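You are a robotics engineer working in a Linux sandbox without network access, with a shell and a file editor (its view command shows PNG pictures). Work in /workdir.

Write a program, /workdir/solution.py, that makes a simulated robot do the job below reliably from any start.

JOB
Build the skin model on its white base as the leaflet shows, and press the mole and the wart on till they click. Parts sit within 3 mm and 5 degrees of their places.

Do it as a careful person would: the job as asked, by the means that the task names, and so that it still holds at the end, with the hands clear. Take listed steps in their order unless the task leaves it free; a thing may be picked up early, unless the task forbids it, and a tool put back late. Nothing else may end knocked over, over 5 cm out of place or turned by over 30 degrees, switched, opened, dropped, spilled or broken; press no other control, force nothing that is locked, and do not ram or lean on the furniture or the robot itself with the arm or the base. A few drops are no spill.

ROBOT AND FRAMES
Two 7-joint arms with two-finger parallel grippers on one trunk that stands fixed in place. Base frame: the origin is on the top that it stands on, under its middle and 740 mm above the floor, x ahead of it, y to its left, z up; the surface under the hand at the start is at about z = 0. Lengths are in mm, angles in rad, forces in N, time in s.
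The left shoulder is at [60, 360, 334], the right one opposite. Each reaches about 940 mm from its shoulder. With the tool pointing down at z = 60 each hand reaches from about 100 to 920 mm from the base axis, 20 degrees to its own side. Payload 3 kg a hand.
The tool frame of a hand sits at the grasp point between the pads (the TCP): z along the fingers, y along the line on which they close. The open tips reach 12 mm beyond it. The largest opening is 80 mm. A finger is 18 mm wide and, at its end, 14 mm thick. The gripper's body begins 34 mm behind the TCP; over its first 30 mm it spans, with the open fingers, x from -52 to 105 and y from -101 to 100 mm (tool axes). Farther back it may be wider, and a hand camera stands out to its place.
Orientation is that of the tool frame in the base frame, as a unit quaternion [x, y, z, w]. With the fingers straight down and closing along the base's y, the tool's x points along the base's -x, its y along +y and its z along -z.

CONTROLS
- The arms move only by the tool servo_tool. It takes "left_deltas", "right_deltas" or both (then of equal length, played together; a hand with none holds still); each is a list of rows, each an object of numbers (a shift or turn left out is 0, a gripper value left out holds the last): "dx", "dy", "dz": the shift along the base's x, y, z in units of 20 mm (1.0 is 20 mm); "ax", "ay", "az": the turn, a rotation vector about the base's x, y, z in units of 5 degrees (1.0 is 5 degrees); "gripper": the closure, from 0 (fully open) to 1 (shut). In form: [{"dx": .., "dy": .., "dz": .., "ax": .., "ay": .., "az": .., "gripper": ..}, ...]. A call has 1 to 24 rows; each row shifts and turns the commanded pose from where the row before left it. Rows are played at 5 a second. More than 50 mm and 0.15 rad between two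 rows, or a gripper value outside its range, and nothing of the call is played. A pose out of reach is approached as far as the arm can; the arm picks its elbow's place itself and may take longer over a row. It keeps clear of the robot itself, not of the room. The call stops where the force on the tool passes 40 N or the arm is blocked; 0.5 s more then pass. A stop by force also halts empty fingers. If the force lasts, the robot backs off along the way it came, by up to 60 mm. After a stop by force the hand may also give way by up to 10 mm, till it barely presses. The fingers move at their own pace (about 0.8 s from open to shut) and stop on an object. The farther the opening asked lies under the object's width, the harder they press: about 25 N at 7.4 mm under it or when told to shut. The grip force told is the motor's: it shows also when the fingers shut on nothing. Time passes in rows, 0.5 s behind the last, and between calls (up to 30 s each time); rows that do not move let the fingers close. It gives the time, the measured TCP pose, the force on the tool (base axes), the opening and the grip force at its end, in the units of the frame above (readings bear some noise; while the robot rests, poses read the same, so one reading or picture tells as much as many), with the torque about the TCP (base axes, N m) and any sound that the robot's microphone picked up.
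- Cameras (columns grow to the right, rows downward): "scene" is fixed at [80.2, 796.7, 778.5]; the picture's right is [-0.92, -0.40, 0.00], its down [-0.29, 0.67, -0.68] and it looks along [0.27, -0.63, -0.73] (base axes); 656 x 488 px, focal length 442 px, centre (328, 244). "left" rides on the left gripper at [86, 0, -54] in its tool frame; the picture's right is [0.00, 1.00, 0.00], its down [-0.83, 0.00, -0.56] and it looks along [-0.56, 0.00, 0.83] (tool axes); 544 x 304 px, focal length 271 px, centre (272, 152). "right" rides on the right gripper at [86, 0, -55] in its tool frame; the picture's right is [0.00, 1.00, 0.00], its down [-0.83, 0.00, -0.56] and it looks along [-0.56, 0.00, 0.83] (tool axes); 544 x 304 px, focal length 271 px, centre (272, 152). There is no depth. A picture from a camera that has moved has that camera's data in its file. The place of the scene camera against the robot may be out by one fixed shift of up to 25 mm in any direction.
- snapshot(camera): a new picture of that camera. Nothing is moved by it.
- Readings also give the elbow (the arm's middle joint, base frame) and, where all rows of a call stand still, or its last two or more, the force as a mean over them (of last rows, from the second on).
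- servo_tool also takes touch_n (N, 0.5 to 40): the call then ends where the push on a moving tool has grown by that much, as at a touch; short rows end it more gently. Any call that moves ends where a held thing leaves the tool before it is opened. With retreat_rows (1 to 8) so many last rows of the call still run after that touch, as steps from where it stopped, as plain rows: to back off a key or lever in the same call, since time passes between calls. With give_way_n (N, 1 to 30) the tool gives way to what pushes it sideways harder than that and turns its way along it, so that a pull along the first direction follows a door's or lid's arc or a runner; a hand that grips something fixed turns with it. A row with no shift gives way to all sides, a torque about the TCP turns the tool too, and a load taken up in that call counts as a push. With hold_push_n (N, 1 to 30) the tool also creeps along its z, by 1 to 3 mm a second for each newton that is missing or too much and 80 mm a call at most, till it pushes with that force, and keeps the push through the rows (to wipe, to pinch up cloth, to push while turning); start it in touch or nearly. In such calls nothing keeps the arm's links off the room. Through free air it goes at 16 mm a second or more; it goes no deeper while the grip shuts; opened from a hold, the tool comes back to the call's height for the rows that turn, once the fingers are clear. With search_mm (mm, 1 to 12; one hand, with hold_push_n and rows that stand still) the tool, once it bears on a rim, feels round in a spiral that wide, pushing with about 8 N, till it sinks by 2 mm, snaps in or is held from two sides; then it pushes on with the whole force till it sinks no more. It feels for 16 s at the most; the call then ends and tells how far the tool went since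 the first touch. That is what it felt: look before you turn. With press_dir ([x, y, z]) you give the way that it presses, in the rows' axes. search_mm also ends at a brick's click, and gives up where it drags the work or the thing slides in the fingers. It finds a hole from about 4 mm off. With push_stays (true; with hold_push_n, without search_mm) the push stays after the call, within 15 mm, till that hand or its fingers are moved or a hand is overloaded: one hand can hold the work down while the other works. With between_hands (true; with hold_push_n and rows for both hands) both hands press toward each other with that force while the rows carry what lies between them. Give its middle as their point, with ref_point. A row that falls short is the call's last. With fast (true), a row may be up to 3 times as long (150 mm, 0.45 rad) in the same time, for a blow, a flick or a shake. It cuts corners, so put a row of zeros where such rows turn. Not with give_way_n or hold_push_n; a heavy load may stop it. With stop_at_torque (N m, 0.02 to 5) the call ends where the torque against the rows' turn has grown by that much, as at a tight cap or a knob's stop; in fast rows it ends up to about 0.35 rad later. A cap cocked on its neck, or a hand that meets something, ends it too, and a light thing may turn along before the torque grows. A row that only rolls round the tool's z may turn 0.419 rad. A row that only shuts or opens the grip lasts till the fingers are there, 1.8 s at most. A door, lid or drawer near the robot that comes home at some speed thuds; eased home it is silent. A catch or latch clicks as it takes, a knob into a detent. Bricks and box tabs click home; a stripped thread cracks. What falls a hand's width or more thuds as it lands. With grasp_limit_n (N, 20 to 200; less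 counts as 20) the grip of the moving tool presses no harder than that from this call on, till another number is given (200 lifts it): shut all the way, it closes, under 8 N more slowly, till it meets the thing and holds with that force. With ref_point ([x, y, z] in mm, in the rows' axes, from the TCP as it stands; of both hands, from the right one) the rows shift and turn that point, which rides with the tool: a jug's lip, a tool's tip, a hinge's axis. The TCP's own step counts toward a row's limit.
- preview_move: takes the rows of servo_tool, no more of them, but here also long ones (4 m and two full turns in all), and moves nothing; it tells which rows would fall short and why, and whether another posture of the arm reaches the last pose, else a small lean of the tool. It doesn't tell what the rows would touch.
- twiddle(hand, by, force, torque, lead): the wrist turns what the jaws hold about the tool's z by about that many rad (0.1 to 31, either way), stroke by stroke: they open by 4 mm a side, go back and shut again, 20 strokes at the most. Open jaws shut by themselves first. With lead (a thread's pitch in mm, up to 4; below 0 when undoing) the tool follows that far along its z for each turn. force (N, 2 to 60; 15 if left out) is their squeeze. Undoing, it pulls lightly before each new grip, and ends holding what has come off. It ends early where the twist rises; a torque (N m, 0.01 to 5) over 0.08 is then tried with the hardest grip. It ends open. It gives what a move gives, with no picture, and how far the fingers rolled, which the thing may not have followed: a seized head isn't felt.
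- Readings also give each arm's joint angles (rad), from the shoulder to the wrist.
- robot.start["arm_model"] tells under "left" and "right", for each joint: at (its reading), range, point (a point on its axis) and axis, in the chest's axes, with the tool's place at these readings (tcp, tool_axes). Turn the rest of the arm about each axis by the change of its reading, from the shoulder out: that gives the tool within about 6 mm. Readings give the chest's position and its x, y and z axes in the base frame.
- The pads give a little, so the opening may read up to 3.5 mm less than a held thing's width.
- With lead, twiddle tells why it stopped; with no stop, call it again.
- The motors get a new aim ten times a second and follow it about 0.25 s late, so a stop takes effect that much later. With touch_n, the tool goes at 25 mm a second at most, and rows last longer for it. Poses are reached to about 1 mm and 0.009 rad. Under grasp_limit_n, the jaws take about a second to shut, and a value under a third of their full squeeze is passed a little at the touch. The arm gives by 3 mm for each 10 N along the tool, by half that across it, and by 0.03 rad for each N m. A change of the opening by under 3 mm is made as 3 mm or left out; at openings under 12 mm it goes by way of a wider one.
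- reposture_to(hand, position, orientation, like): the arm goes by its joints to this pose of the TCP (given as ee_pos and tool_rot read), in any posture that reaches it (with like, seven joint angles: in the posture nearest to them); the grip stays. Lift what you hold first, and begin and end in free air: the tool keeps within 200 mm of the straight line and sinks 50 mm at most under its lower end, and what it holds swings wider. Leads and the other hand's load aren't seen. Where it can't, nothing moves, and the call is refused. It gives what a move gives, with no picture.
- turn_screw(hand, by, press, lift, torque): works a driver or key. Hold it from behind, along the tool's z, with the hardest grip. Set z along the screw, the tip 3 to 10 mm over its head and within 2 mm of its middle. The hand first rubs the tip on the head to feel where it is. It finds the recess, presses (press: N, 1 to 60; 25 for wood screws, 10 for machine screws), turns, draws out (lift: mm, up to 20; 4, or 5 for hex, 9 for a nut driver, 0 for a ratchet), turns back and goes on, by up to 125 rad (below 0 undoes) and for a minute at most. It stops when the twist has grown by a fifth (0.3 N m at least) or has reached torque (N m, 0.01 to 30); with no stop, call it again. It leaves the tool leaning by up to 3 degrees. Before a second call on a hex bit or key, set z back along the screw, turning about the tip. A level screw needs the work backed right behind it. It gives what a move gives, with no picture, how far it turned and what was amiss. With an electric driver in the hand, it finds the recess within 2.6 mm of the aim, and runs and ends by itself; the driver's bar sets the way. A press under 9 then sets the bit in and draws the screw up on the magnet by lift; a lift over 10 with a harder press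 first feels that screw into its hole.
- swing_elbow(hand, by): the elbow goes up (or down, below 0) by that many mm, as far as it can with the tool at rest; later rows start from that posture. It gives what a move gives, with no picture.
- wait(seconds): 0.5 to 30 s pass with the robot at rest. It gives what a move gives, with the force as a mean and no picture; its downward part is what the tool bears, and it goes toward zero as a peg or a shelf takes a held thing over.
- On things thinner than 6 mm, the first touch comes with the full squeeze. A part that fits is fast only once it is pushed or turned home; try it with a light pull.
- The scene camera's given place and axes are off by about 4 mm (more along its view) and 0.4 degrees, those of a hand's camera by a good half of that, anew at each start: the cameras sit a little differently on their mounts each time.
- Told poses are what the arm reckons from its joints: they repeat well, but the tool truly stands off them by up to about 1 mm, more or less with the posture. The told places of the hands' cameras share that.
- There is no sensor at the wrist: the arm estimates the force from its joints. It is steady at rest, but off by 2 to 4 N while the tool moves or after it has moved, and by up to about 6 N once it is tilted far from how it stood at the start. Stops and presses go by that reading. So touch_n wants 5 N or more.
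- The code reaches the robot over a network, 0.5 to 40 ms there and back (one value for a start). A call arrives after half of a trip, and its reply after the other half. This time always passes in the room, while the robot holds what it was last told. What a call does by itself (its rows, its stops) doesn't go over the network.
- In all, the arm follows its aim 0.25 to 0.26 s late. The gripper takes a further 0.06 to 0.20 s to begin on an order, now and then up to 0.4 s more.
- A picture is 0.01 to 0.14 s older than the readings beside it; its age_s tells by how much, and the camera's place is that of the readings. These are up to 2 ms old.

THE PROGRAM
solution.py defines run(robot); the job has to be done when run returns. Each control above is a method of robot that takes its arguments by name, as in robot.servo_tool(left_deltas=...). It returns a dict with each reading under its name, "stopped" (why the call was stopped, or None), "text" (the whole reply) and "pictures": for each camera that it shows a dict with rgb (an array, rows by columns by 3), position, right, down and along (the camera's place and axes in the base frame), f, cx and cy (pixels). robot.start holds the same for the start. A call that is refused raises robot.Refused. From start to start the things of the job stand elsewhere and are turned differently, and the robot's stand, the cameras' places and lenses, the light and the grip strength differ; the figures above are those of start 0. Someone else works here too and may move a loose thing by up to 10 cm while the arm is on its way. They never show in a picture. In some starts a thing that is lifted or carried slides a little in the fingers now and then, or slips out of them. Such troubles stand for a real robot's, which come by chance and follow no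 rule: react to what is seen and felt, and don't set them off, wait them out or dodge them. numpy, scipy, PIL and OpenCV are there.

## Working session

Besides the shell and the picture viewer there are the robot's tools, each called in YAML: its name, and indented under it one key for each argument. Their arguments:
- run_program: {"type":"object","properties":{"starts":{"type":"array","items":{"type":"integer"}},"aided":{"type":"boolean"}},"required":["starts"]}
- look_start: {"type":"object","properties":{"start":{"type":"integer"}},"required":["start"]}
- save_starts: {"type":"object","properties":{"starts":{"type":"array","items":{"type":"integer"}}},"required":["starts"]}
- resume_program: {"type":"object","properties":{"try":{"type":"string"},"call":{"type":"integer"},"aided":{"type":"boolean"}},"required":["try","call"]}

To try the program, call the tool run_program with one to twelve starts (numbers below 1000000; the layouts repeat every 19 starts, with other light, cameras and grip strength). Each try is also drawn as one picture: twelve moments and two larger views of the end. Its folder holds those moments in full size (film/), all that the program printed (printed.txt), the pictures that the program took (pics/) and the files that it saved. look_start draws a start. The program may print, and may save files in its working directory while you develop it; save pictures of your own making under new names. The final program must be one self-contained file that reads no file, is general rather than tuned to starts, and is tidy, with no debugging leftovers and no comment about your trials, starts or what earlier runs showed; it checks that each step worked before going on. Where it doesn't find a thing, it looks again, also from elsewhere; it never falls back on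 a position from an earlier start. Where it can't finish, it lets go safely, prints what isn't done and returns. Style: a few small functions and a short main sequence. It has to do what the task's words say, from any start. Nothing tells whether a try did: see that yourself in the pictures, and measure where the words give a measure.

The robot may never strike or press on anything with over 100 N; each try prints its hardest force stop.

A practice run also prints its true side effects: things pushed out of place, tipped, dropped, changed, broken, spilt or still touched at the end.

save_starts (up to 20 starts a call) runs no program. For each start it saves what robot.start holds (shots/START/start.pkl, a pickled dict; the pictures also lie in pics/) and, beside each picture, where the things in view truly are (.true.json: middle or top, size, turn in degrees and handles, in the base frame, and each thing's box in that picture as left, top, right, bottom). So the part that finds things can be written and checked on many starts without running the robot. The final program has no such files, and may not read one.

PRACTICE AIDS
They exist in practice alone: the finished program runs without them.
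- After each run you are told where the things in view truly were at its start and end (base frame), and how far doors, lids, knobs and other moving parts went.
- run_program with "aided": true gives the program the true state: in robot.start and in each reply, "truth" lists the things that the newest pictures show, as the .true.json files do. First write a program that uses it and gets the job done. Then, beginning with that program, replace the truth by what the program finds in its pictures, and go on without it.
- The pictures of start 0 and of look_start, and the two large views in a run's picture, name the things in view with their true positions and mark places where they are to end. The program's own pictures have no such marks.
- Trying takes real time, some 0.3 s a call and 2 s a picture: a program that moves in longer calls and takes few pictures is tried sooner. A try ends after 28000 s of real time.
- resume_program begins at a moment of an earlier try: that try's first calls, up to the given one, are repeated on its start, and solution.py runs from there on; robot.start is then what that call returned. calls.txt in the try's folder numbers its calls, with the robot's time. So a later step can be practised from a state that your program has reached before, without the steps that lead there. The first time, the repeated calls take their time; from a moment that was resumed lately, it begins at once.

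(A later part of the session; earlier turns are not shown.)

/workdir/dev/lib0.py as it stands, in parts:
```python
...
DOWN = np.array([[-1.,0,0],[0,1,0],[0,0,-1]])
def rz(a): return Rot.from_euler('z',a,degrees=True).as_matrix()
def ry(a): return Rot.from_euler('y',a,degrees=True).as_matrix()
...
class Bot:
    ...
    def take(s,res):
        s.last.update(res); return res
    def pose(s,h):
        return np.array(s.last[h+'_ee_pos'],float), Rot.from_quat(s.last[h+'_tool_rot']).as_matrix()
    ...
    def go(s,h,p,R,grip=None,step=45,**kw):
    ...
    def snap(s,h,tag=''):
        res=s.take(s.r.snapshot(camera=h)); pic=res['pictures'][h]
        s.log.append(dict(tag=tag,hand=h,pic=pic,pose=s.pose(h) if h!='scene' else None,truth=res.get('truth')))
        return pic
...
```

View /workdir/v/r.png

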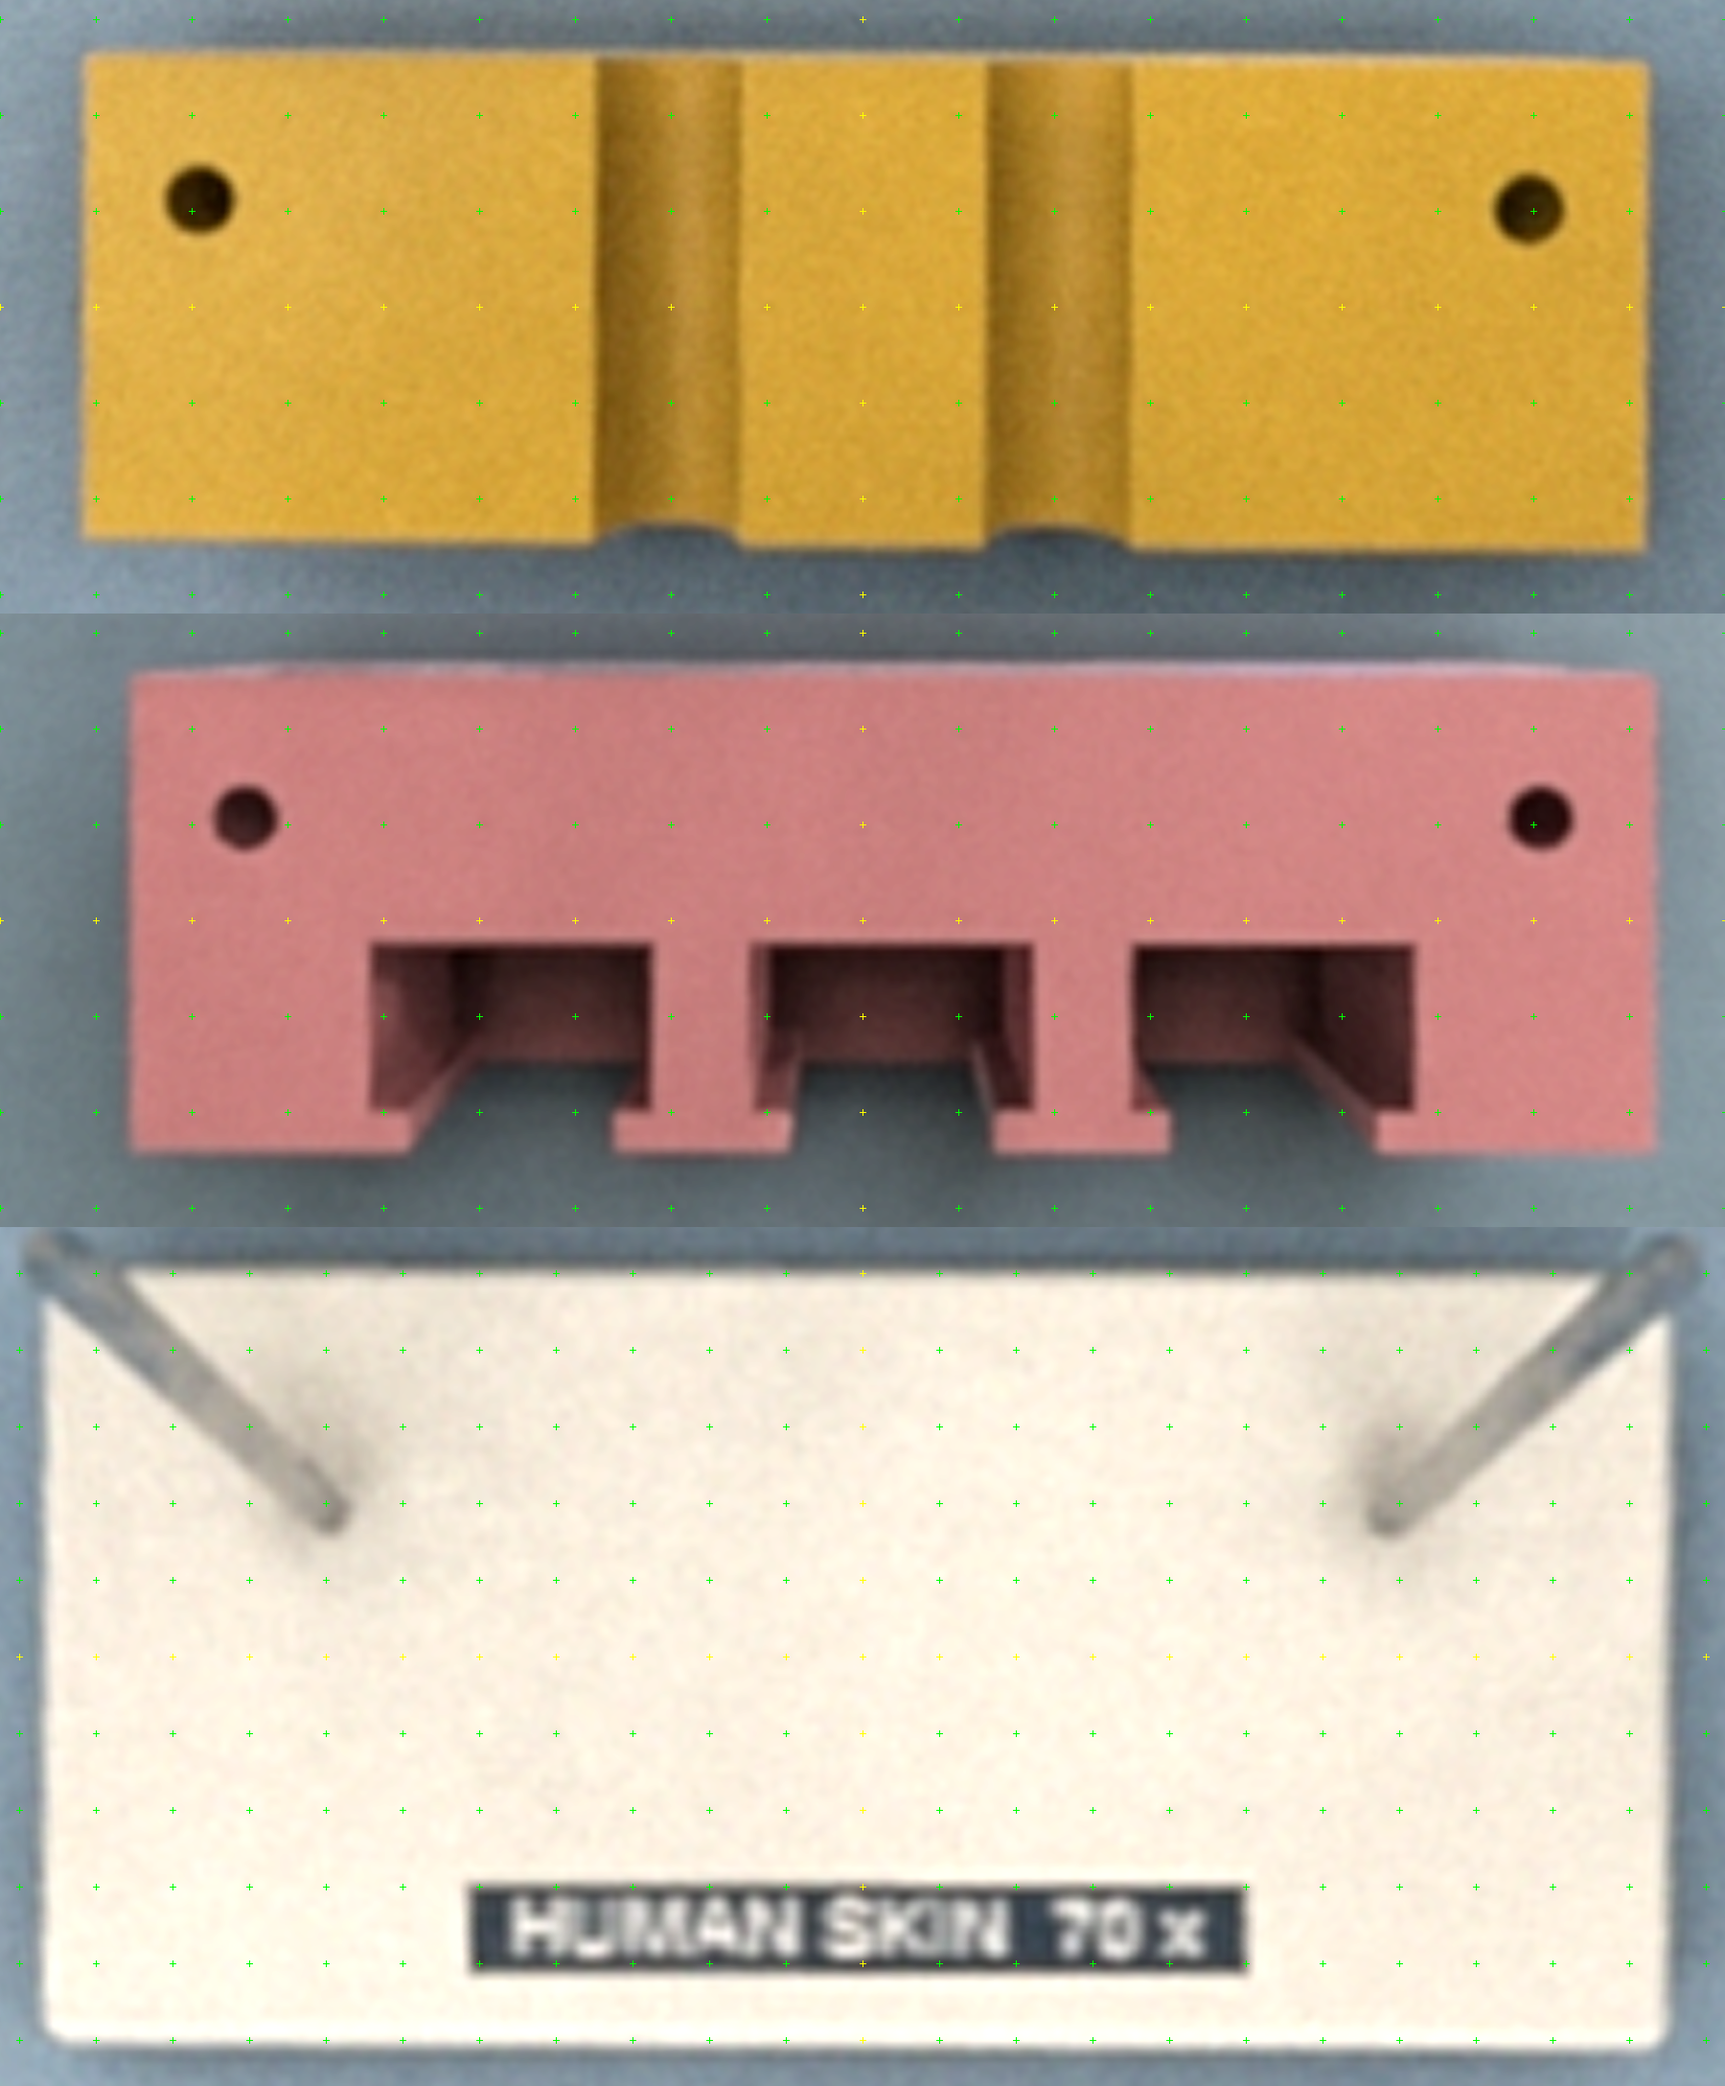

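View /workdir/v/hands.png

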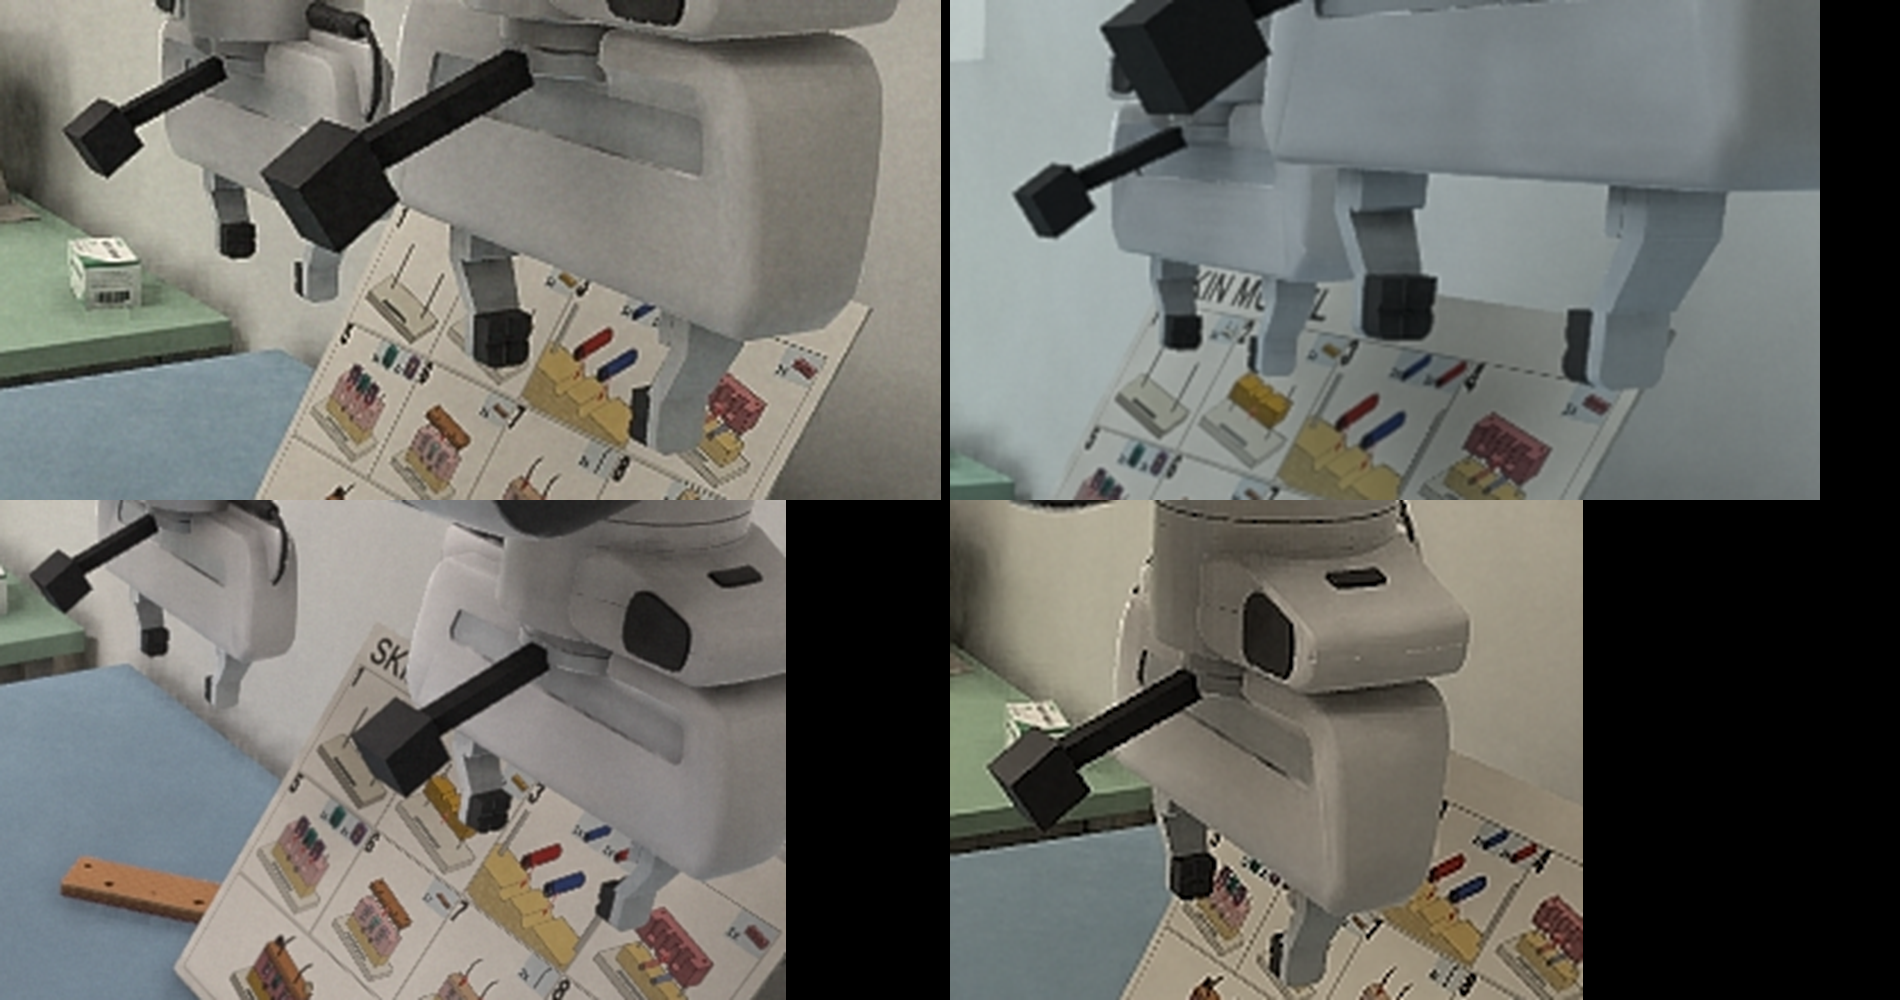

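```bash
cd /workdir; cat > dev/e3.py <<'EOF'
def run(robot):
    b=Bot(robot)
    b.go('right',[363,-520,330],DOWN)
    b.go('left',[400,100,250],DOWN)
    # small moves
    def step(**kw):
        p0,R0=b.pose('left')
        n=kw.pop('n',1)
        res=b.take(robot.servo_tool(left_deltas=[kw]+[{}]*(n-1)))
        p1,R1=b.pose('left')
        print(kw,n,'moved',np.round(p1-p0,2),np.round(np.degrees(Rot.from_matrix(R1@R0.T).as_rotvec()),2),'at',p1,res['t'],res['left_force'])
    for i in range(3): step()
    for i in range(6): step(dx=0.01)
    for i in range(6): step(dx=-0.01)
    for i in range(6): step(dy=0.025)
    for i in range(6): step(dy=-0.025)
    for i in range(4): step(dy=0.25)
    for i in range(4): step(dy=-0.25,n=4)
    for i in range(4): step(az=0.02)
    for i in range(4): step(az=-0.02)
    for i in range(3):
        r=b.take(robot.wait(seconds=1)); print(r['left_ee_pos'],r['left_tool_rot'])
        p=b.snap('left'); print(p['position'],p['right'],p['along'],b.last['left_ee_pos'])
    print(robot.preview_move(left_deltas=[dict(dx=-12,dy=10,dz=-5),dict(az=20)]))
    post=np.array([294,18.])
    pts=[(x,0) for x in (-60,-50,-42,-36,-30,-24,-18,18,24,30,36,44,52,60,68,76,84,95,108,118)]+[(x,-10) for x in (52,60,68,76,90)]+[(90,-18),(-45,-30),(-45,-60),(-45,40),(-28,-60),(28,-60),(-20,-90),(0,-90),(0,-102),(0,-110)]
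    import io,contextlib
    for x,y in pts:
        p=post-np.array([-x,y])
        with contextlib.redirect_stdout(io.StringIO()):
            b.go('left',[p[0],p[1],135],DOWN)
            b.go('left',[p[0],p[1],95],DOWN)
            res=b.go('left',[p[0],p[1],32],DOWN,step=5,touch_n=6)
            q=b.pose('left')[0]
            b.go('left',[q[0],q[1],135],DOWN)
        print('probe',(x,y),'depth',round(115-q[2],1),'xy',np.round(q[:2]-p,1),res['left_force'],res['stopped'])
EOF
cat dev/lib0.py dev/e3.py > solution.py
```

```text
(no output)
```

run_program:
  starts: [5]

```text
start 5: the program ran to its end; ended at 242 s after 192 calls; force stops 6, the hardest at 100 N; side effects: none; picture: runs/005_start5/film.png
truly, at the start (base frame, mm): fat layer middle [230.0, 211.0, 15.0], turned 24.0 degrees; dermis layer middle [528.0, -319.0, 22.0], turned 95.0 degrees; outer skin layer middle [455.0, 134.0, 7.0], turned 148.0 degrees; hair follicle middle [442.0, -163.0, 17.0], turned 11.0 degrees; hair follicle middle [408.0, 323.0, 17.0], turned -15.0 degrees; sweat gland middle [448.0, -86.0, 17.0], turned 134.0 degrees; model artery middle [439.0, -355.0, 20.0], turned -100.0 degrees; model vein middle [431.0, -399.0, 20.0], turned -100.0 degrees; model hair middle [427.0, -452.0, 56.0], turned -40.0 degrees; model hair middle [420.0, -496.0, 56.0], turned -40.0 degrees; model mole middle [497.0, 248.0, 8.0], turned 70.0 degrees; model wart middle [385.0, -269.0, 8.0], turned -34.0 degrees; leaflet middle [673.0, 16.0, 133.0], turned -87.0 degrees; model parts rest middle [427.0, -420.0, 16.0], turned -100.0 degrees; skin model base middle [276.0, -50.0, 58.0], turned -90.0 degrees
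truly, at the end (base frame, mm): fat layer middle [230.0, 211.0, 15.0], turned 24.0 degrees; dermis layer middle [528.0, -319.0, 22.0], turned 95.0 degrees; outer skin layer middle [455.0, 134.0, 7.0], turned 148.0 degrees; hair follicle middle [442.0, -163.0, 17.0], turned 11.0 degrees; hair follicle middle [408.0, 323.0, 17.0], turned -15.0 degrees; sweat gland middle [448.0, -86.0, 17.0], turned 134.0 degrees; model artery middle [439.0, -355.0, 20.0], turned -100.0 degrees; model vein middle [431.0, -399.0, 20.0], turned -100.0 degrees; model hair middle [427.0, -452.0, 56.0], turned -40.0 degrees; model hair middle [420.0, -496.0, 56.0], turned -40.0 degrees; model mole middle [497.0, 248.0, 8.0], turned 70.0 degrees; model wart middle [385.0, -269.0, 8.0], turned -34.0 degrees; skin model base middle [276.0, -50.0, 58.0], turned -90.0 degrees; model parts rest middle [427.0, -420.0, 16.0], turned -100.0 degrees; leaflet middle [673.0, 16.0, 133.0], turned -87.0 degrees
 now lies on the row's line, as far along as the tool got
probe (84, 0) depth 56.3 xy [-0.2 -1. ] [1.1, 1.2, 2.1] stopped in row 9 (left hand): the force on the tool passed its limit at 100 N (the readings are from after the stop); the commanded pose is now the measured one
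probe (95, 0) depth 49.0 xy [ 0.3 -0.5] [-0.1, 1.4, 0.4] stopped in row 8 (left hand): the force on the tool changed by as much as was asked; the commanded pose now lies on the row's line, as far along as the tool got
probe (108, 0) depth 71.9 xy [ 1.9 -0.7] [3.7, 0.3, -1.9] stopped in row 13 (left hand): the force on the tool changed by as much as was asked; the commanded pose now lies on the row's line, as far along as the tool got
probe (118, 0) depth 81.7 xy [1.4 0.5] [1.6, 2.0, 0.0] None
probe (52, -10) depth 83.6 xy [-0.5 -0.6] [1.2, 2.5, 1.0] None
probe (60, -10) depth 82.6 xy [-0.1 -0.6] [0.4, -0.3, 2.4] None
probe (68, -10) depth 82.4 xy [-0.4  0.3] [1.8, 1.7, 1.4] None
probe (76, -10) depth 61.0 xy [-0.3  0.5] [0.3, 0.0, 0.5] stopped in row 10 (left hand): the force on the tool passed its limit at 51 N (the readings are from after the stop); the commanded pose is now the measured one
probe (90, -10) depth 50.9 xy [ 0.8 -0.2] [1.6, 1.3, 0.3] stopped in row 8 (left hand): the force on the tool passed its limit at 92 N (the readings are from after the stop); the commanded pose is now the measured one
probe (90, -18) depth 83.3 xy [ 0.3 -0.3] [1.3, 1.0, 1.9] None
probe (-45, -30) depth 83.4 xy [ 0.4 -0.3] [0.5, 1.7, 1.6] None
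probe (-45, -60) depth 83.7 xy [0.2 0.2] [3.1, 0.4, 1.0] None
probe (-45, 40) depth 83.1 xy [-0.8  0.3] [0.5, 1.2, 1.0] None
probe (-28, -60) depth 84.2 xy [0.7 0.7] [1.0, 2.6, 1.5] None
probe (28, -60) depth 83.4 xy [ 0.6 -0.6] [2.5, 1.9, 2.2] None
probe (-20, -90) depth 76.7 xy [-0.5 -0.3] [-0.1, 1.3, -0.2] stopped in row 13 (left hand): the force on the tool changed by as much as was asked; the commanded pose now lies on the row's line, as far along as the tool got
probe (0, -90) depth 34.1 xy [1.  0.1] [-0.2, 2.9, 2.2] stopped in row 5 (left hand): the force on the tool changed by as much as was asked; the commanded pose now lies on the row's line, as far along as the tool got
probe (0, -102) depth 43.1 xy [ 0.1 -0.2] [1.5, 1.7, -0.4] stopped in row 6 (left hand): the force on the tool changed by as much as was asked; the commanded pose now lies on the row's line, as far along as the tool got
probe (0, -110) depth 83.9 xy [-0.3  0.2] [1.7, 0.9, 1.8] None
```

```bash
cd /workdir; cut -c1-170 runs/005_start5/printed.txt | head -72
```

```text
right go [ 363 -520  330] err [-0.6  0.1  0.5] [0.23 0.   0.  ] t 1.1 []
left go [400 100 250] err [ 0.6 -0.7  0.5] [0. 0. 0.] t 3.9 []
{} 1 moved [-0.3  1.   0.2] [0. 0. 0.] at [400.3 100.3 250.7] 5.4 [2.7, 0.2, -0.6]
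{} 1 moved [0.  0.  0.1] [0. 0. 0.] at [400.3 100.3 250.8] 6.1 [2.6, 0.3, -0.8]
{} 1 moved [0. 0. 0.] [0. 0. 0.] at [400.3 100.3 250.8] 6.9 [2.7, 0.4, -0.7]
{'dx': 0.01} 1 moved [0. 0. 0.] [0. 0. 0.] at [400.3 100.3 250.8] 7.6 [2.6, 0.3, -0.7]
{'dx': 0.01} 1 moved [0. 0. 0.] [0. 0. 0.] at [400.3 100.3 250.8] 8.4 [2.5, 0.2, -0.6]
{'dx': 0.01} 1 moved [0. 0. 0.] [0. 0. 0.] at [400.3 100.3 250.8] 9.1 [2.7, 0.3, -0.6]
{'dx': 0.01} 1 moved [ 0.9  0.2 -0.1] [0. 0. 0.] at [401.2 100.5 250.7] 9.9 [1.6, 0.7, 0.6]
{'dx': 0.01} 1 moved [-0.1  0.  -0.1] [0. 0. 0.] at [401.1 100.5 250.6] 10.6 [1.6, 0.7, 0.7]
{'dx': 0.01} 1 moved [0. 0. 0.] [0. 0. 0.] at [401.1 100.5 250.6] 11.3 [1.5, 0.8, 0.6]
{'dx': -0.01} 1 moved [0. 0. 0.] [0. 0. 0.] at [401.1 100.5 250.6] 12.1 [1.6, 0.8, 0.7]
{'dx': -0.01} 1 moved [0. 0. 0.] [0. 0. 0.] at [401.1 100.5 250.6] 12.8 [1.6, 0.8, 0.6]
{'dx': -0.01} 1 moved [0. 0. 0.] [0. 0. 0.] at [401.1 100.5 250.6] 13.6 [1.6, 0.8, 0.6]
{'dx': -0.01} 1 moved [-0.9 -0.5 -0.1] [0. 0. 0.] at [400.2 100.  250.5] 14.3 [2.0, 2.1, 1.5]
{'dx': -0.01} 1 moved [0.1 0.1 0.1] [0. 0. 0.] at [400.3 100.1 250.6] 15.1 [2.0, 2.2, 1.6]
{'dx': -0.01} 1 moved [0. 0. 0.] [0. 0. 0.] at [400.3 100.1 250.6] 15.8 [2.0, 2.2, 1.6]
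{'dy': 0.025} 1 moved [0. 0. 0.] [0. 0. 0.] at [400.3 100.1 250.6] 16.6 [2.0, 2.2, 1.6]
{'dy': 0.025} 1 moved [-0.4  0.9 -0.1] [0. 0. 0.] at [399.9 101.  250.5] 17.3 [0.7, 0.7, 0.6]
{'dy': 0.025} 1 moved [0. 0. 0.] [0. 0. 0.] at [399.9 101.  250.5] 18.1 [0.9, 0.7, 0.6]
{'dy': 0.025} 1 moved [0.5 1.4 0. ] [0. 0. 0.] at [400.4 102.4 250.5] 18.8 [1.1, -0.1, 0.2]
{'dy': 0.025} 1 moved [ 0.  -0.1  0. ] [0. 0. 0.] at [400.4 102.3 250.5] 19.6 [1.0, -0.1, 0.1]
{'dy': 0.025} 1 moved [-0.5  1.   0.1] [0. 0. 0.] at [399.9 103.3 250.6] 20.3 [1.4, 0.4, 0.9]
{'dy': -0.025} 1 moved [ 0.5 -1.  -0.3] [0. 0. 0.] at [400.4 102.3 250.3] 21.1 [1.0, 0.9, -0.2]
{'dy': -0.025} 1 moved [0.  0.1 0.1] [0. 0. 0.] at [400.4 102.4 250.4] 21.8 [1.1, 0.9, -0.2]
{'dy': -0.025} 1 moved [-0.5 -1.2  0.1] [0. 0. 0.] at [399.9 101.2 250.5] 22.6 [2.0, 1.7, -0.8]
{'dy': -0.025} 1 moved [ 0.2  0.6 -0.1] [0. 0. 0.] at [400.1 101.8 250.4] 23.3 [1.3, 1.9, -1.4]
{'dy': -0.025} 1 moved [ 0.5 -0.8  0.1] [0. 0. 0.] at [400.6 101.  250.5] 24.1 [1.3, 2.7, -1.0]
{'dy': -0.025} 1 moved [-0.8 -0.4 -0.3] [0. 0. 0.] at [399.8 100.6 250.2] 24.8 [0.7, 1.1, -0.3]
{'dy': 0.25} 1 moved [0.3 4.6 0.4] [0. 0. 0.] at [400.1 105.2 250.6] 25.6 [0.1, 0.1, 0.1]
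{'dy': 0.25} 1 moved [ 0.1  5.  -0.4] [0. 0. 0.] at [400.2 110.2 250.2] 26.3 [0.5, -0.1, 0.4]
{'dy': 0.25} 1 moved [ 0.3  4.6 -0.1] [0. 0. 0.] at [400.5 114.8 250.1] 27.1 [0.8, -0.7, 0.0]
{'dy': 0.25} 1 moved [-0.2  5.3 -0.1] [ 0.    0.   -0.11] at [400.3 120.1 250. ] 27.8 [0.0, 0.8, 1.4]
{'dy': -0.25} 4 moved [-0.2 -4.6  0.2] [0.   0.   0.11] at [400.1 115.5 250.2] 29.2 [0.9, 0.4, -1.2]
{'dy': -0.25} 4 moved [ 0.  -5.3  0.6] [0. 0. 0.] at [400.1 110.2 250.8] 30.5 [1.4, 3.9, 0.1]
{'dy': -0.25} 4 moved [ 0.  -4.9 -0.4] [0. 0. 0.] at [400.1 105.3 250.4] 31.9 [1.4, 2.5, 1.5]
{'dy': -0.25} 4 moved [-0.1 -4.8  0.2] [0. 0. 0.] at [400.  100.5 250.6] 33.2 [1.3, 3.1, 1.3]
{'az': 0.02} 1 moved [0. 0. 0.] [0. 0. 0.] at [400.  100.5 250.6] 34.0 [1.4, 3.1, 1.1]
{'az': 0.02} 1 moved [0. 0. 0.] [0. 0. 0.] at [400.  100.5 250.6] 34.7 [1.2, 3.2, 1.2]
{'az': 0.02} 1 moved [0. 0. 0.] [0. 0. 0.] at [400.  100.5 250.6] 35.5 [1.1, 3.1, 1.2]
{'az': 0.02} 1 moved [ 0.4 -0.5 -0.2] [0.   0.   0.46] at [400.4 100.  250.4] 36.2 [1.5, 2.5, 0.6]
{'az': -0.02} 1 moved [0.  0.  0.1] [0. 0. 0.] at [400.4 100.  250.5] 36.9 [1.5, 2.3, 0.6]
{'az': -0.02} 1 moved [0. 0. 0.] [0. 0. 0.] at [400.4 100.  250.5] 37.7 [1.5, 2.4, 0.6]
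{'az': -0.02} 1 moved [ 0.   0.  -0.1] [ 0.    0.   -0.46] at [400.4 100.  250.4] 38.4 [0.6, 3.2, 0.1]
{'az': -0.02} 1 moved [0. 0. 0.] [0. 0. 0.] at [400.4 100.  250.4] 39.2 [0.6, 3.2, 0.0]
[400.4, 100.0, 250.4] [0.0, 1.0, 0.0, 0.0]
[313.5  99.5 305.3] [0.0018 1.     0.0011] [ 5.638e-01 -2.000e-04 -8.259e-01] [400.4, 100.0, 250.4]
[400.4, 100.0, 250.4] [0.0, 1.0, 0.0, 0.0]
[313.5  99.6 305.3] [0.0018 1.     0.0011] [ 5.638e-01 -2.000e-04 -8.259e-01] [400.4, 100.0, 250.4]
[400.4, 100.0, 250.4] [0.0, 1.0, 0.0, 0.0]
[313.5  99.6 305.3] [0.0018 1.     0.0011] [ 5.638e-01 -2.000e-04 -8.259e-01] [400.4, 100.0, 250.4]
{'stopped': None, 'text': 'left hand would fall short: row 1, 2 (row 1: joint 2, 4 at its end (1 is at the shoulder); short by 138.0 mm and 0.0 rad; no clear posture reac
probe (-60, 0) depth 82.0 xy [ 0.5 -0.5] [0.7, 2.1, 0.9] None
probe (-50, 0) depth 44.4 xy [ 0.3 -0.4] [2.6, 1.8, -0.7] stopped in row 7 (left hand): the force on the tool changed by as much as was asked; the commanded pose now lies
probe (-42, 0) depth 44.6 xy [-0.2 -0.4] [1.0, 0.4, 1.6] stopped in row 7 (left hand): the force on the tool changed by as much as was asked; the commanded pose now lies 
probe (-36, 0) depth 44.6 xy [0.4 0.1] [1.3, 2.0, 2.2] stopped in row 7 (left hand): the force on the tool changed by as much as was asked; the commanded pose now lies on
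probe (-30, 0) depth 44.9 xy [-0.2 -0.4] [0.9, 2.1, -0.6] stopped in row 7 (left hand): the force on the tool passed its limit at 50 N (the readings are from after the st
probe (-24, 0) depth 83.6 xy [1.5 0. ] [0.5, 1.7, -0.4] None
probe (-18, 0) depth 35.5 xy [-0.7  0.9] [1.3, 1.6, 0.5] stopped in row 5 (left hand): the force on the tool passed its limit at 60 N (the readings are from after the sto
probe (18, 0) depth 38.1 xy [ 0.6 -0.5] [4.2, 0.7, 1.2] stopped in row 6 (left hand): the force on the tool changed by as much as was asked; the commanded pose now lies o
probe (24, 0) depth 83.3 xy [0.  0.3] [3.2, 2.3, 2.5] None
probe (30, 0) depth 82.7 xy [ 0.3 -0.5] [1.0, 0.8, 1.3] None
probe (36, 0) depth 82.6 xy [-0.1  0.4] [0.8, 0.8, 2.7] None
probe (44, 0) depth 82.1 xy [-0.4  0.7] [1.1, 3.0, 2.1] stopped in row 13 (left hand): the force on the tool changed by as much as was asked; the commanded pose now lies 
probe (52, 0) depth 78.5 xy [0.2 0. ] [1.1, 3.5, 2.0] stopped in row 13 (left hand): the force on the tool changed by as much as was asked; the commanded pose now lies on
probe (60, 0) depth 75.4 xy [ 0.  -0.5] [2.9, 1.7, 0.4] stopped in row 13 (left hand): the force on the tool passed its limit at 40 N (the readings are from after the sto
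probe (68, 0) depth 72.2 xy [ 0.2 -0.5] [0.9, 0.9, 1.9] stopped in row 13 (left hand): the force on the tool changed by as much as was asked; the commanded pose now lies 
probe (76, 0) depth 61.3 xy [ 0.  -0.7] [0.8, 0.5, 1.9] stopped in row 11 (left hand): the force on the tool changed by as much as was asked; the commanded pose now lies 
probe (84, 0) depth 56.3 xy [-0.2 -1. ] [1.1, 1.2, 2.1] stopped in row 9 (left hand): the force on the tool passed its limit at 100 N (the readings are from after the sto
probe (95, 0) depth 49.0 xy [ 0.3 -0.5] [-0.1, 1.4, 0.4] stopped in row 8 (left hand): the force on the tool changed by as much as was asked; the commanded pose now lies 
probe (108, 0) depth 71.9 xy [ 1.9 -0.7] [3.7, 0.3, -1.9] stopped in row 13 (left hand): the force on the tool changed by as much as was asked; the commanded pose now lie
probe (118, 0) depth 81.7 xy [1.4 0.5] [1.6, 2.0, 0.0] None
```

```bash
cd /workdir; grep "would fall" runs/005_start5/printed.txt; cat > dev/lay.py <<'EOF'
import json,pickle,numpy as np
def things(i):
    T=[];seen=set()
    for c in ['scene','left','right']:
        for t in json.load(open(f'/workdir/shots/{i}/pics/000_{c}.true.json'))['things']:
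            k=(t['name'],tuple(t['centre']))
            if k not in seen: seen.add(k); T.append(t)
    return T
if __name__=='__main__':
  for i in range(19):
    s=''
    for t in things(i):
        if t['name'] in('leaflet','model wipes tub','model hair','model vein','model artery'): continue
        c=t['centre']; l=np.hypot(c[0]-60,c[1]-360); r=np.hypot(c[0]-60,c[1]+360)
        ok=[300<l<780,300<r<780]
        if not any(ok) or 'base' in t['name']: s+=' %s%s L%d R%d;'%(t['name'],c[:2],l,r)
    print(i,s)
EOF
python3 dev/lay.py
```

```text
{'stopped': None, 'text': 'left hand would fall short: row 1, 2 (row 1: joint 2, 4 at its end (1 is at the shoulder); short by 138.0 mm and 0.0 rad; no clear posture reaches the last pose from here)', 'left hand would fall short': 'row 1, 2 (row 1: joint 2, 4 at its end (1 is at the shoulder); short by 138.0 mm and 0.0 rad; no clear posture reaches the last pose from here)', 'pictures': {}}
0  hair follicle[262.0, 577.0] L296 R958; sweat gland[188.0, 438.0] L149 R808; model mole[141.0, 501.0] L162 R864;
1  dermis layer[342.0, -380.0] L791 R282; hair follicle[236.0, 467.0] L205 R845; skin model base[276.0, 50.0] L377 R463;
2  hair follicle[328.0, 429.0] L276 R833; model mole[279.0, 506.0] L263 R893;
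3  skin model base[276.0, 50.0] L377 R463;
4  fat layer[355.0, 387.0] L296 R803; hair follicle[274.0, -395.0] L784 R216; skin model base[276.0, -50.0] L463 R377;
5  skin model base[276.0, -50.0] L463 R377;
6  skin model base[276.0, 50.0] L377 R463;
7  dermis layer[95.0, -554.0] L914 R197; skin model base[276.0, -150.0] L553 R301;
8  skin model base[276.0, -50.0] L463 R377;
9  dermis layer[195.0, -505.0] L875 R198; skin model base[276.0, -250.0] L647 R242;
10  model parts rest[293.0, -392.0] L787 R235; skin model base[226.0, -50.0] L442 R351;
11  model mole[280.0, 461.0] L242 R849;
12  skin model base[276.0, 150.0] L301 R553;
13  dermis layer[217.0, -425.0] L800 R169; outer skin layer[292.0, 496.0] L268 R886; skin model base[276.0, -50.0] L463 R377;
14  skin model base[276.0, -50.0] L463 R377;
15  skin model base[276.0, 250.0] L242 R647;
16  outer skin layer[35.0, 553.0] L194 R913; hair follicle[273.0, 538.0] L277 R922; skin model base[226.0, 300.0] L176 R680;
17  skin model base[276.0, 250.0] L242 R647;
18  fat layer[190.0, 593.0] L266 R961; skin model base[276.0, 250.0] L242 R647;
```

```bash
cd /workdir; cat > dev/kin0.py <<'EOF'
import numpy as np
from scipy.spatial.transform import Rotation as Rot
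class Kin:
    def __init__(s,start,h):
        m=start['arm_model'][h]; o=np.array(start['chest position'])
        s.at=np.array(m['at']); s.lo,s.hi=np.array(m['range']).T
        s.pt=np.array(m['point'])+o; s.ax=np.array(m['axis']); s.ax/=np.linalg.norm(s.ax,axis=1)[:,None]
        s.tcp=np.array(m['tcp'])+o; s.R0=Rot.from_matrix(np.array(m['tool_axes']).T).as_matrix()
    def fk(s,q):
        q=np.atleast_2d(q); n=len(q)
        R=np.tile(np.eye(3),(n,1,1)); t=np.zeros((n,3)); P=np.zeros((n,7,3)); A=P.copy()
        for i in range(7):
            P[:,i]=R@s.pt[i]+t; A[:,i]=R@s.ax[i]
            R=R@Rot.from_rotvec(np.outer(q[:,i]-s.at[i],s.ax[i])).as_matrix()
            t=P[:,i]-R@s.pt[i]
        return R@s.tcp+t,R@s.R0,P,A
    def ik(s,p,R,q,it=40,margin=0.05):
        q=np.array(np.atleast_2d(q),float)
        for k in range(it):
            tp,tR,P,A=s.fk(q)
            e=np.hstack([(p-tp)/300,Rot.from_matrix(R@tR.transpose(0,2,1)).as_rotvec()])
            J=np.concatenate([np.cross(A,tp[:,None]-P)/300,A],2)
            Jt=J.transpose(0,2,1)
            dq=(J@np.linalg.solve(Jt@J+1e-3*np.eye(6),e[...,None]))[...,0]
            dq*=np.minimum(1,0.4/(np.abs(dq).max(1,keepdims=True)+1e-9))
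            q=np.clip(q+dq,s.lo+margin,s.hi-margin)
        return q,np.linalg.norm(e,axis=1)*300
EOF
cat > dev/e4.py <<'EOF'
def run(robot):
    np.set_printoptions(suppress=True,precision=2,linewidth=200)
    b=Bot(robot); K=Kin(robot.start,'left'); rng=np.random.default_rng(0)
    def q(): return np.array(b.last['left_joint angles'])
    def rep(p,R,like=None):
        t0=b.last['t']
        try:
            kw={} if like is None else dict(like=[float(x) for x in like])
            res=b.take(robot.reposture_to(hand='left',position=[float(x) for x in p],orientation=Rot.from_matrix(R).as_quat().tolist(),**kw))
            print('rep',p,'like',like,'\n    got',q(),'dt',round(res['t']-t0,1),'err',b.pose('left')[0]-p,res['stopped'],'fk',K.fk(q())[0][0]-b.pose('left')[0])
            return True
        except robot.Refused as e: print('refused',p,like,e)
    b.go('right',[363,-520,330],DOWN)
    b.go('left',[400,300,250],DOWN); print(q())
    # elbow swing kept by the servo?
    p=np.array([420,330,200.])
    s=q(); s[2]+=0.8; s[0]-=0.7
    l,e=K.ik(p,DOWN,s); rep(p,DOWN,l[0])
    for tgt in ([420,330,150],[420,330,200],[420,300,200],[420,330,200]):
        b.go('left',tgt,DOWN,step=10); print(q())
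    b.go('left',[450,100,200],DOWN,step=20); print(q())
    b.go('left',[420,330,200],DOWN,step=20); print(q())
    # near the base
    for c,yaws in (([188,438],(-39,141,51,-129)),([141,501],(60,240)),([250,400],(0,90,180,-90))):
      for yaw in yaws:
        for tilt in (0,-20,20,-35,35):
            R=rz(yaw)@ry(tilt)@DOWN; p=np.array([c[0],c[1],30.])
            seeds=rng.uniform(K.lo,K.hi,(60,7))*0.3+0.7*np.array([0,0,0,2.8,0,0.3,0]); seeds[:,4]=rng.uniform(-2,2,60); seeds[:,6]=rng.uniform(-3,2,60)
            Q,e=K.ik(p,R,seeds); ok=e<1
            rows=b.rows('left',p,R,step=300,astep=1.0)
            txt=robot.preview_move(left_deltas=rows)['text']
            print(c,yaw,tilt,'mine',ok.sum(),'|',txt[-230:])
EOF
cat dev/lib0.py dev/kin0.py dev/e4.py > solution.py
```

```text
(no output)
```

run_program:
  starts: [0]
  aided: true

```text
start 0: the program ran to its end; ended at 20 s after 59 calls; force stops 0; side effects: none; picture: runs/006_start0/film.png
truly, at the start (base frame, mm): fat layer middle [452.0, 272.0, 15.0], turned -88.0 degrees; dermis layer middle [335.0, 79.0, 22.0], turned -83.0 degrees; outer skin layer middle [403.0, 538.0, 7.0], turned 26.0 degrees; hair follicle middle [353.0, 240.0, 17.0], turned -67.0 degrees; hair follicle middle [262.0, 577.0, 17.0], turned 67.0 degrees; sweat gland middle [188.0, 438.0, 17.0], turned -129.0 degrees; model artery middle [357.0, -105.0, 20.0], turned -83.0 degrees; model vein middle [363.0, -150.0, 20.0], turned -83.0 degrees; model hair middle [376.0, -202.0, 56.0], turned -22.0 degrees; model hair middle [382.0, -245.0, 56.0], turned -22.0 degrees; model mole middle [141.0, 501.0, 8.0], turned 83.0 degrees; model wart middle [457.0, 77.0, 8.0], turned 141.0 degrees; leaflet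 middle [640.0, 123.0, 133.0], turned -88.0 degrees; model parts rest middle [366.0, -171.0, 16.0], turned -83.0 degrees; model wipes tub middle [699.0, -400.0, 70.0], turned -102.0 degrees
truly, at the end (base frame, mm): fat layer middle [452.0, 272.0, 15.0], turned -88.0 degrees; dermis layer middle [335.0, 79.0, 22.0], turned -83.0 degrees; outer skin layer middle [403.0, 538.0, 7.0], turned 26.0 degrees; hair follicle middle [353.0, 240.0, 17.0], turned -67.0 degrees; hair follicle middle [262.0, 577.0, 17.0], turned 67.0 degrees; sweat gland middle [188.0, 438.0, 17.0], turned -129.0 degrees; model artery middle [357.0, -105.0, 20.0], turned -83.0 degrees; model vein middle [363.0, -150.0, 20.0], turned -83.0 degrees; model hair middle [376.0, -202.0, 56.0], turned -22.0 degrees; model hair middle [382.0, -245.0, 56.0], turned -22.0 degrees; model mole middle [141.0, 501.0, 8.0], turned 83.0 degrees; skin model base middle [226.0, 200.0, 58.0], turned -90.0 degrees; leaflet middle [640.0, 123.0, 133.0], turned -88.0 degrees; model wipes tub middle [699.0, -400.0, 70.0], turned -102.0 degrees
ad about the base axes)
[250, 400] 90 20 mine 5 | left hand would fall short: row 2 (row 2: joint 4 at its end (1 is at the shoulder); short by 32.0 mm and 0.209 rad; another posture of the arm reaches the last pose)
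[250, 400] 90 -35 mine 10 |  would fall short: row 1, 2 (row 1: the arm would meet the robot's body; short by 8.0 mm and 0.052 rad; no clear posture reaches the last pose from here; it does with the tool turned by [0.0, 0.209, 0.157] rad about the base axes)
[250, 400] 90 35 mine 19 | every row is in reach
[250, 400] 180 0 mine 20 | left hand would fall short: row 3, 4 (row 3: the arm would meet the robot's body; short by 32.0 mm and 0.401 rad; another posture of the arm reaches the last pose)
[250, 400] 180 -20 mine 8 | every row is in reach
[250, 400] 180 20 mine 0 | short: row 2, 3, 4 (row 2: joint 4 at its end (1 is at the shoulder); short by 10.0 mm and 0.122 rad; no clear posture reaches the last pose from here; it does with the tool turned by [-0.244, 0.0, -0.087] rad about the base axes)
[250, 400] 180 -35 mine 32 | every row is in reach
[250, 400] 180 35 mine 0 | ort: row 2, 3, 4 (row 2: joint 4 at its end (1 is at the shoulder); short by 22.0 mm and 0.262 rad; no clear posture reaches the last pose from here; it does with the tool turned by [-0.297, 0.367, -0.209] rad about the base axes)
[250, 400] -90 0 mine 25 | hand would fall short: row 2 (row 2: the arm would meet the robot's body; short by 97.0 mm and 0.611 rad; no clear posture reaches the last pose from here; it does with the tool turned by [0.0, 0.262, 0.0] rad about the base axes)
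[250, 400] -90 -20 mine 9 | left hand would fall short: row 2 (row 2: joint 4 at its end (1 is at the shoulder); short by 109.0 mm and 0.681 rad; another posture of the arm reaches the last pose)
[250, 400] -90 20 mine 2 | nd would fall short: row 2 (row 2: the arm would meet the robot's body; short by 76.0 mm and 0.489 rad; no clear posture reaches the last pose from here; it does with the tool turned by [0.0, 0.244, 0.087] rad about the base axes)
[250, 400] -90 -35 mine 13 | left hand would fall short: row 2 (row 2: joint 4 at its end (1 is at the shoulder); short by 115.0 mm and 0.768 rad; another posture of the arm reaches the last pose)
[250, 400] -90 35 mine 0 | nd would fall short: row 2 (row 2: the arm would meet the robot's body; short by 60.0 mm and 0.401 rad; no clear posture reaches the last pose from here; it does with the tool turned by [0.0, 0.209, 0.157] rad about the base axes)
```

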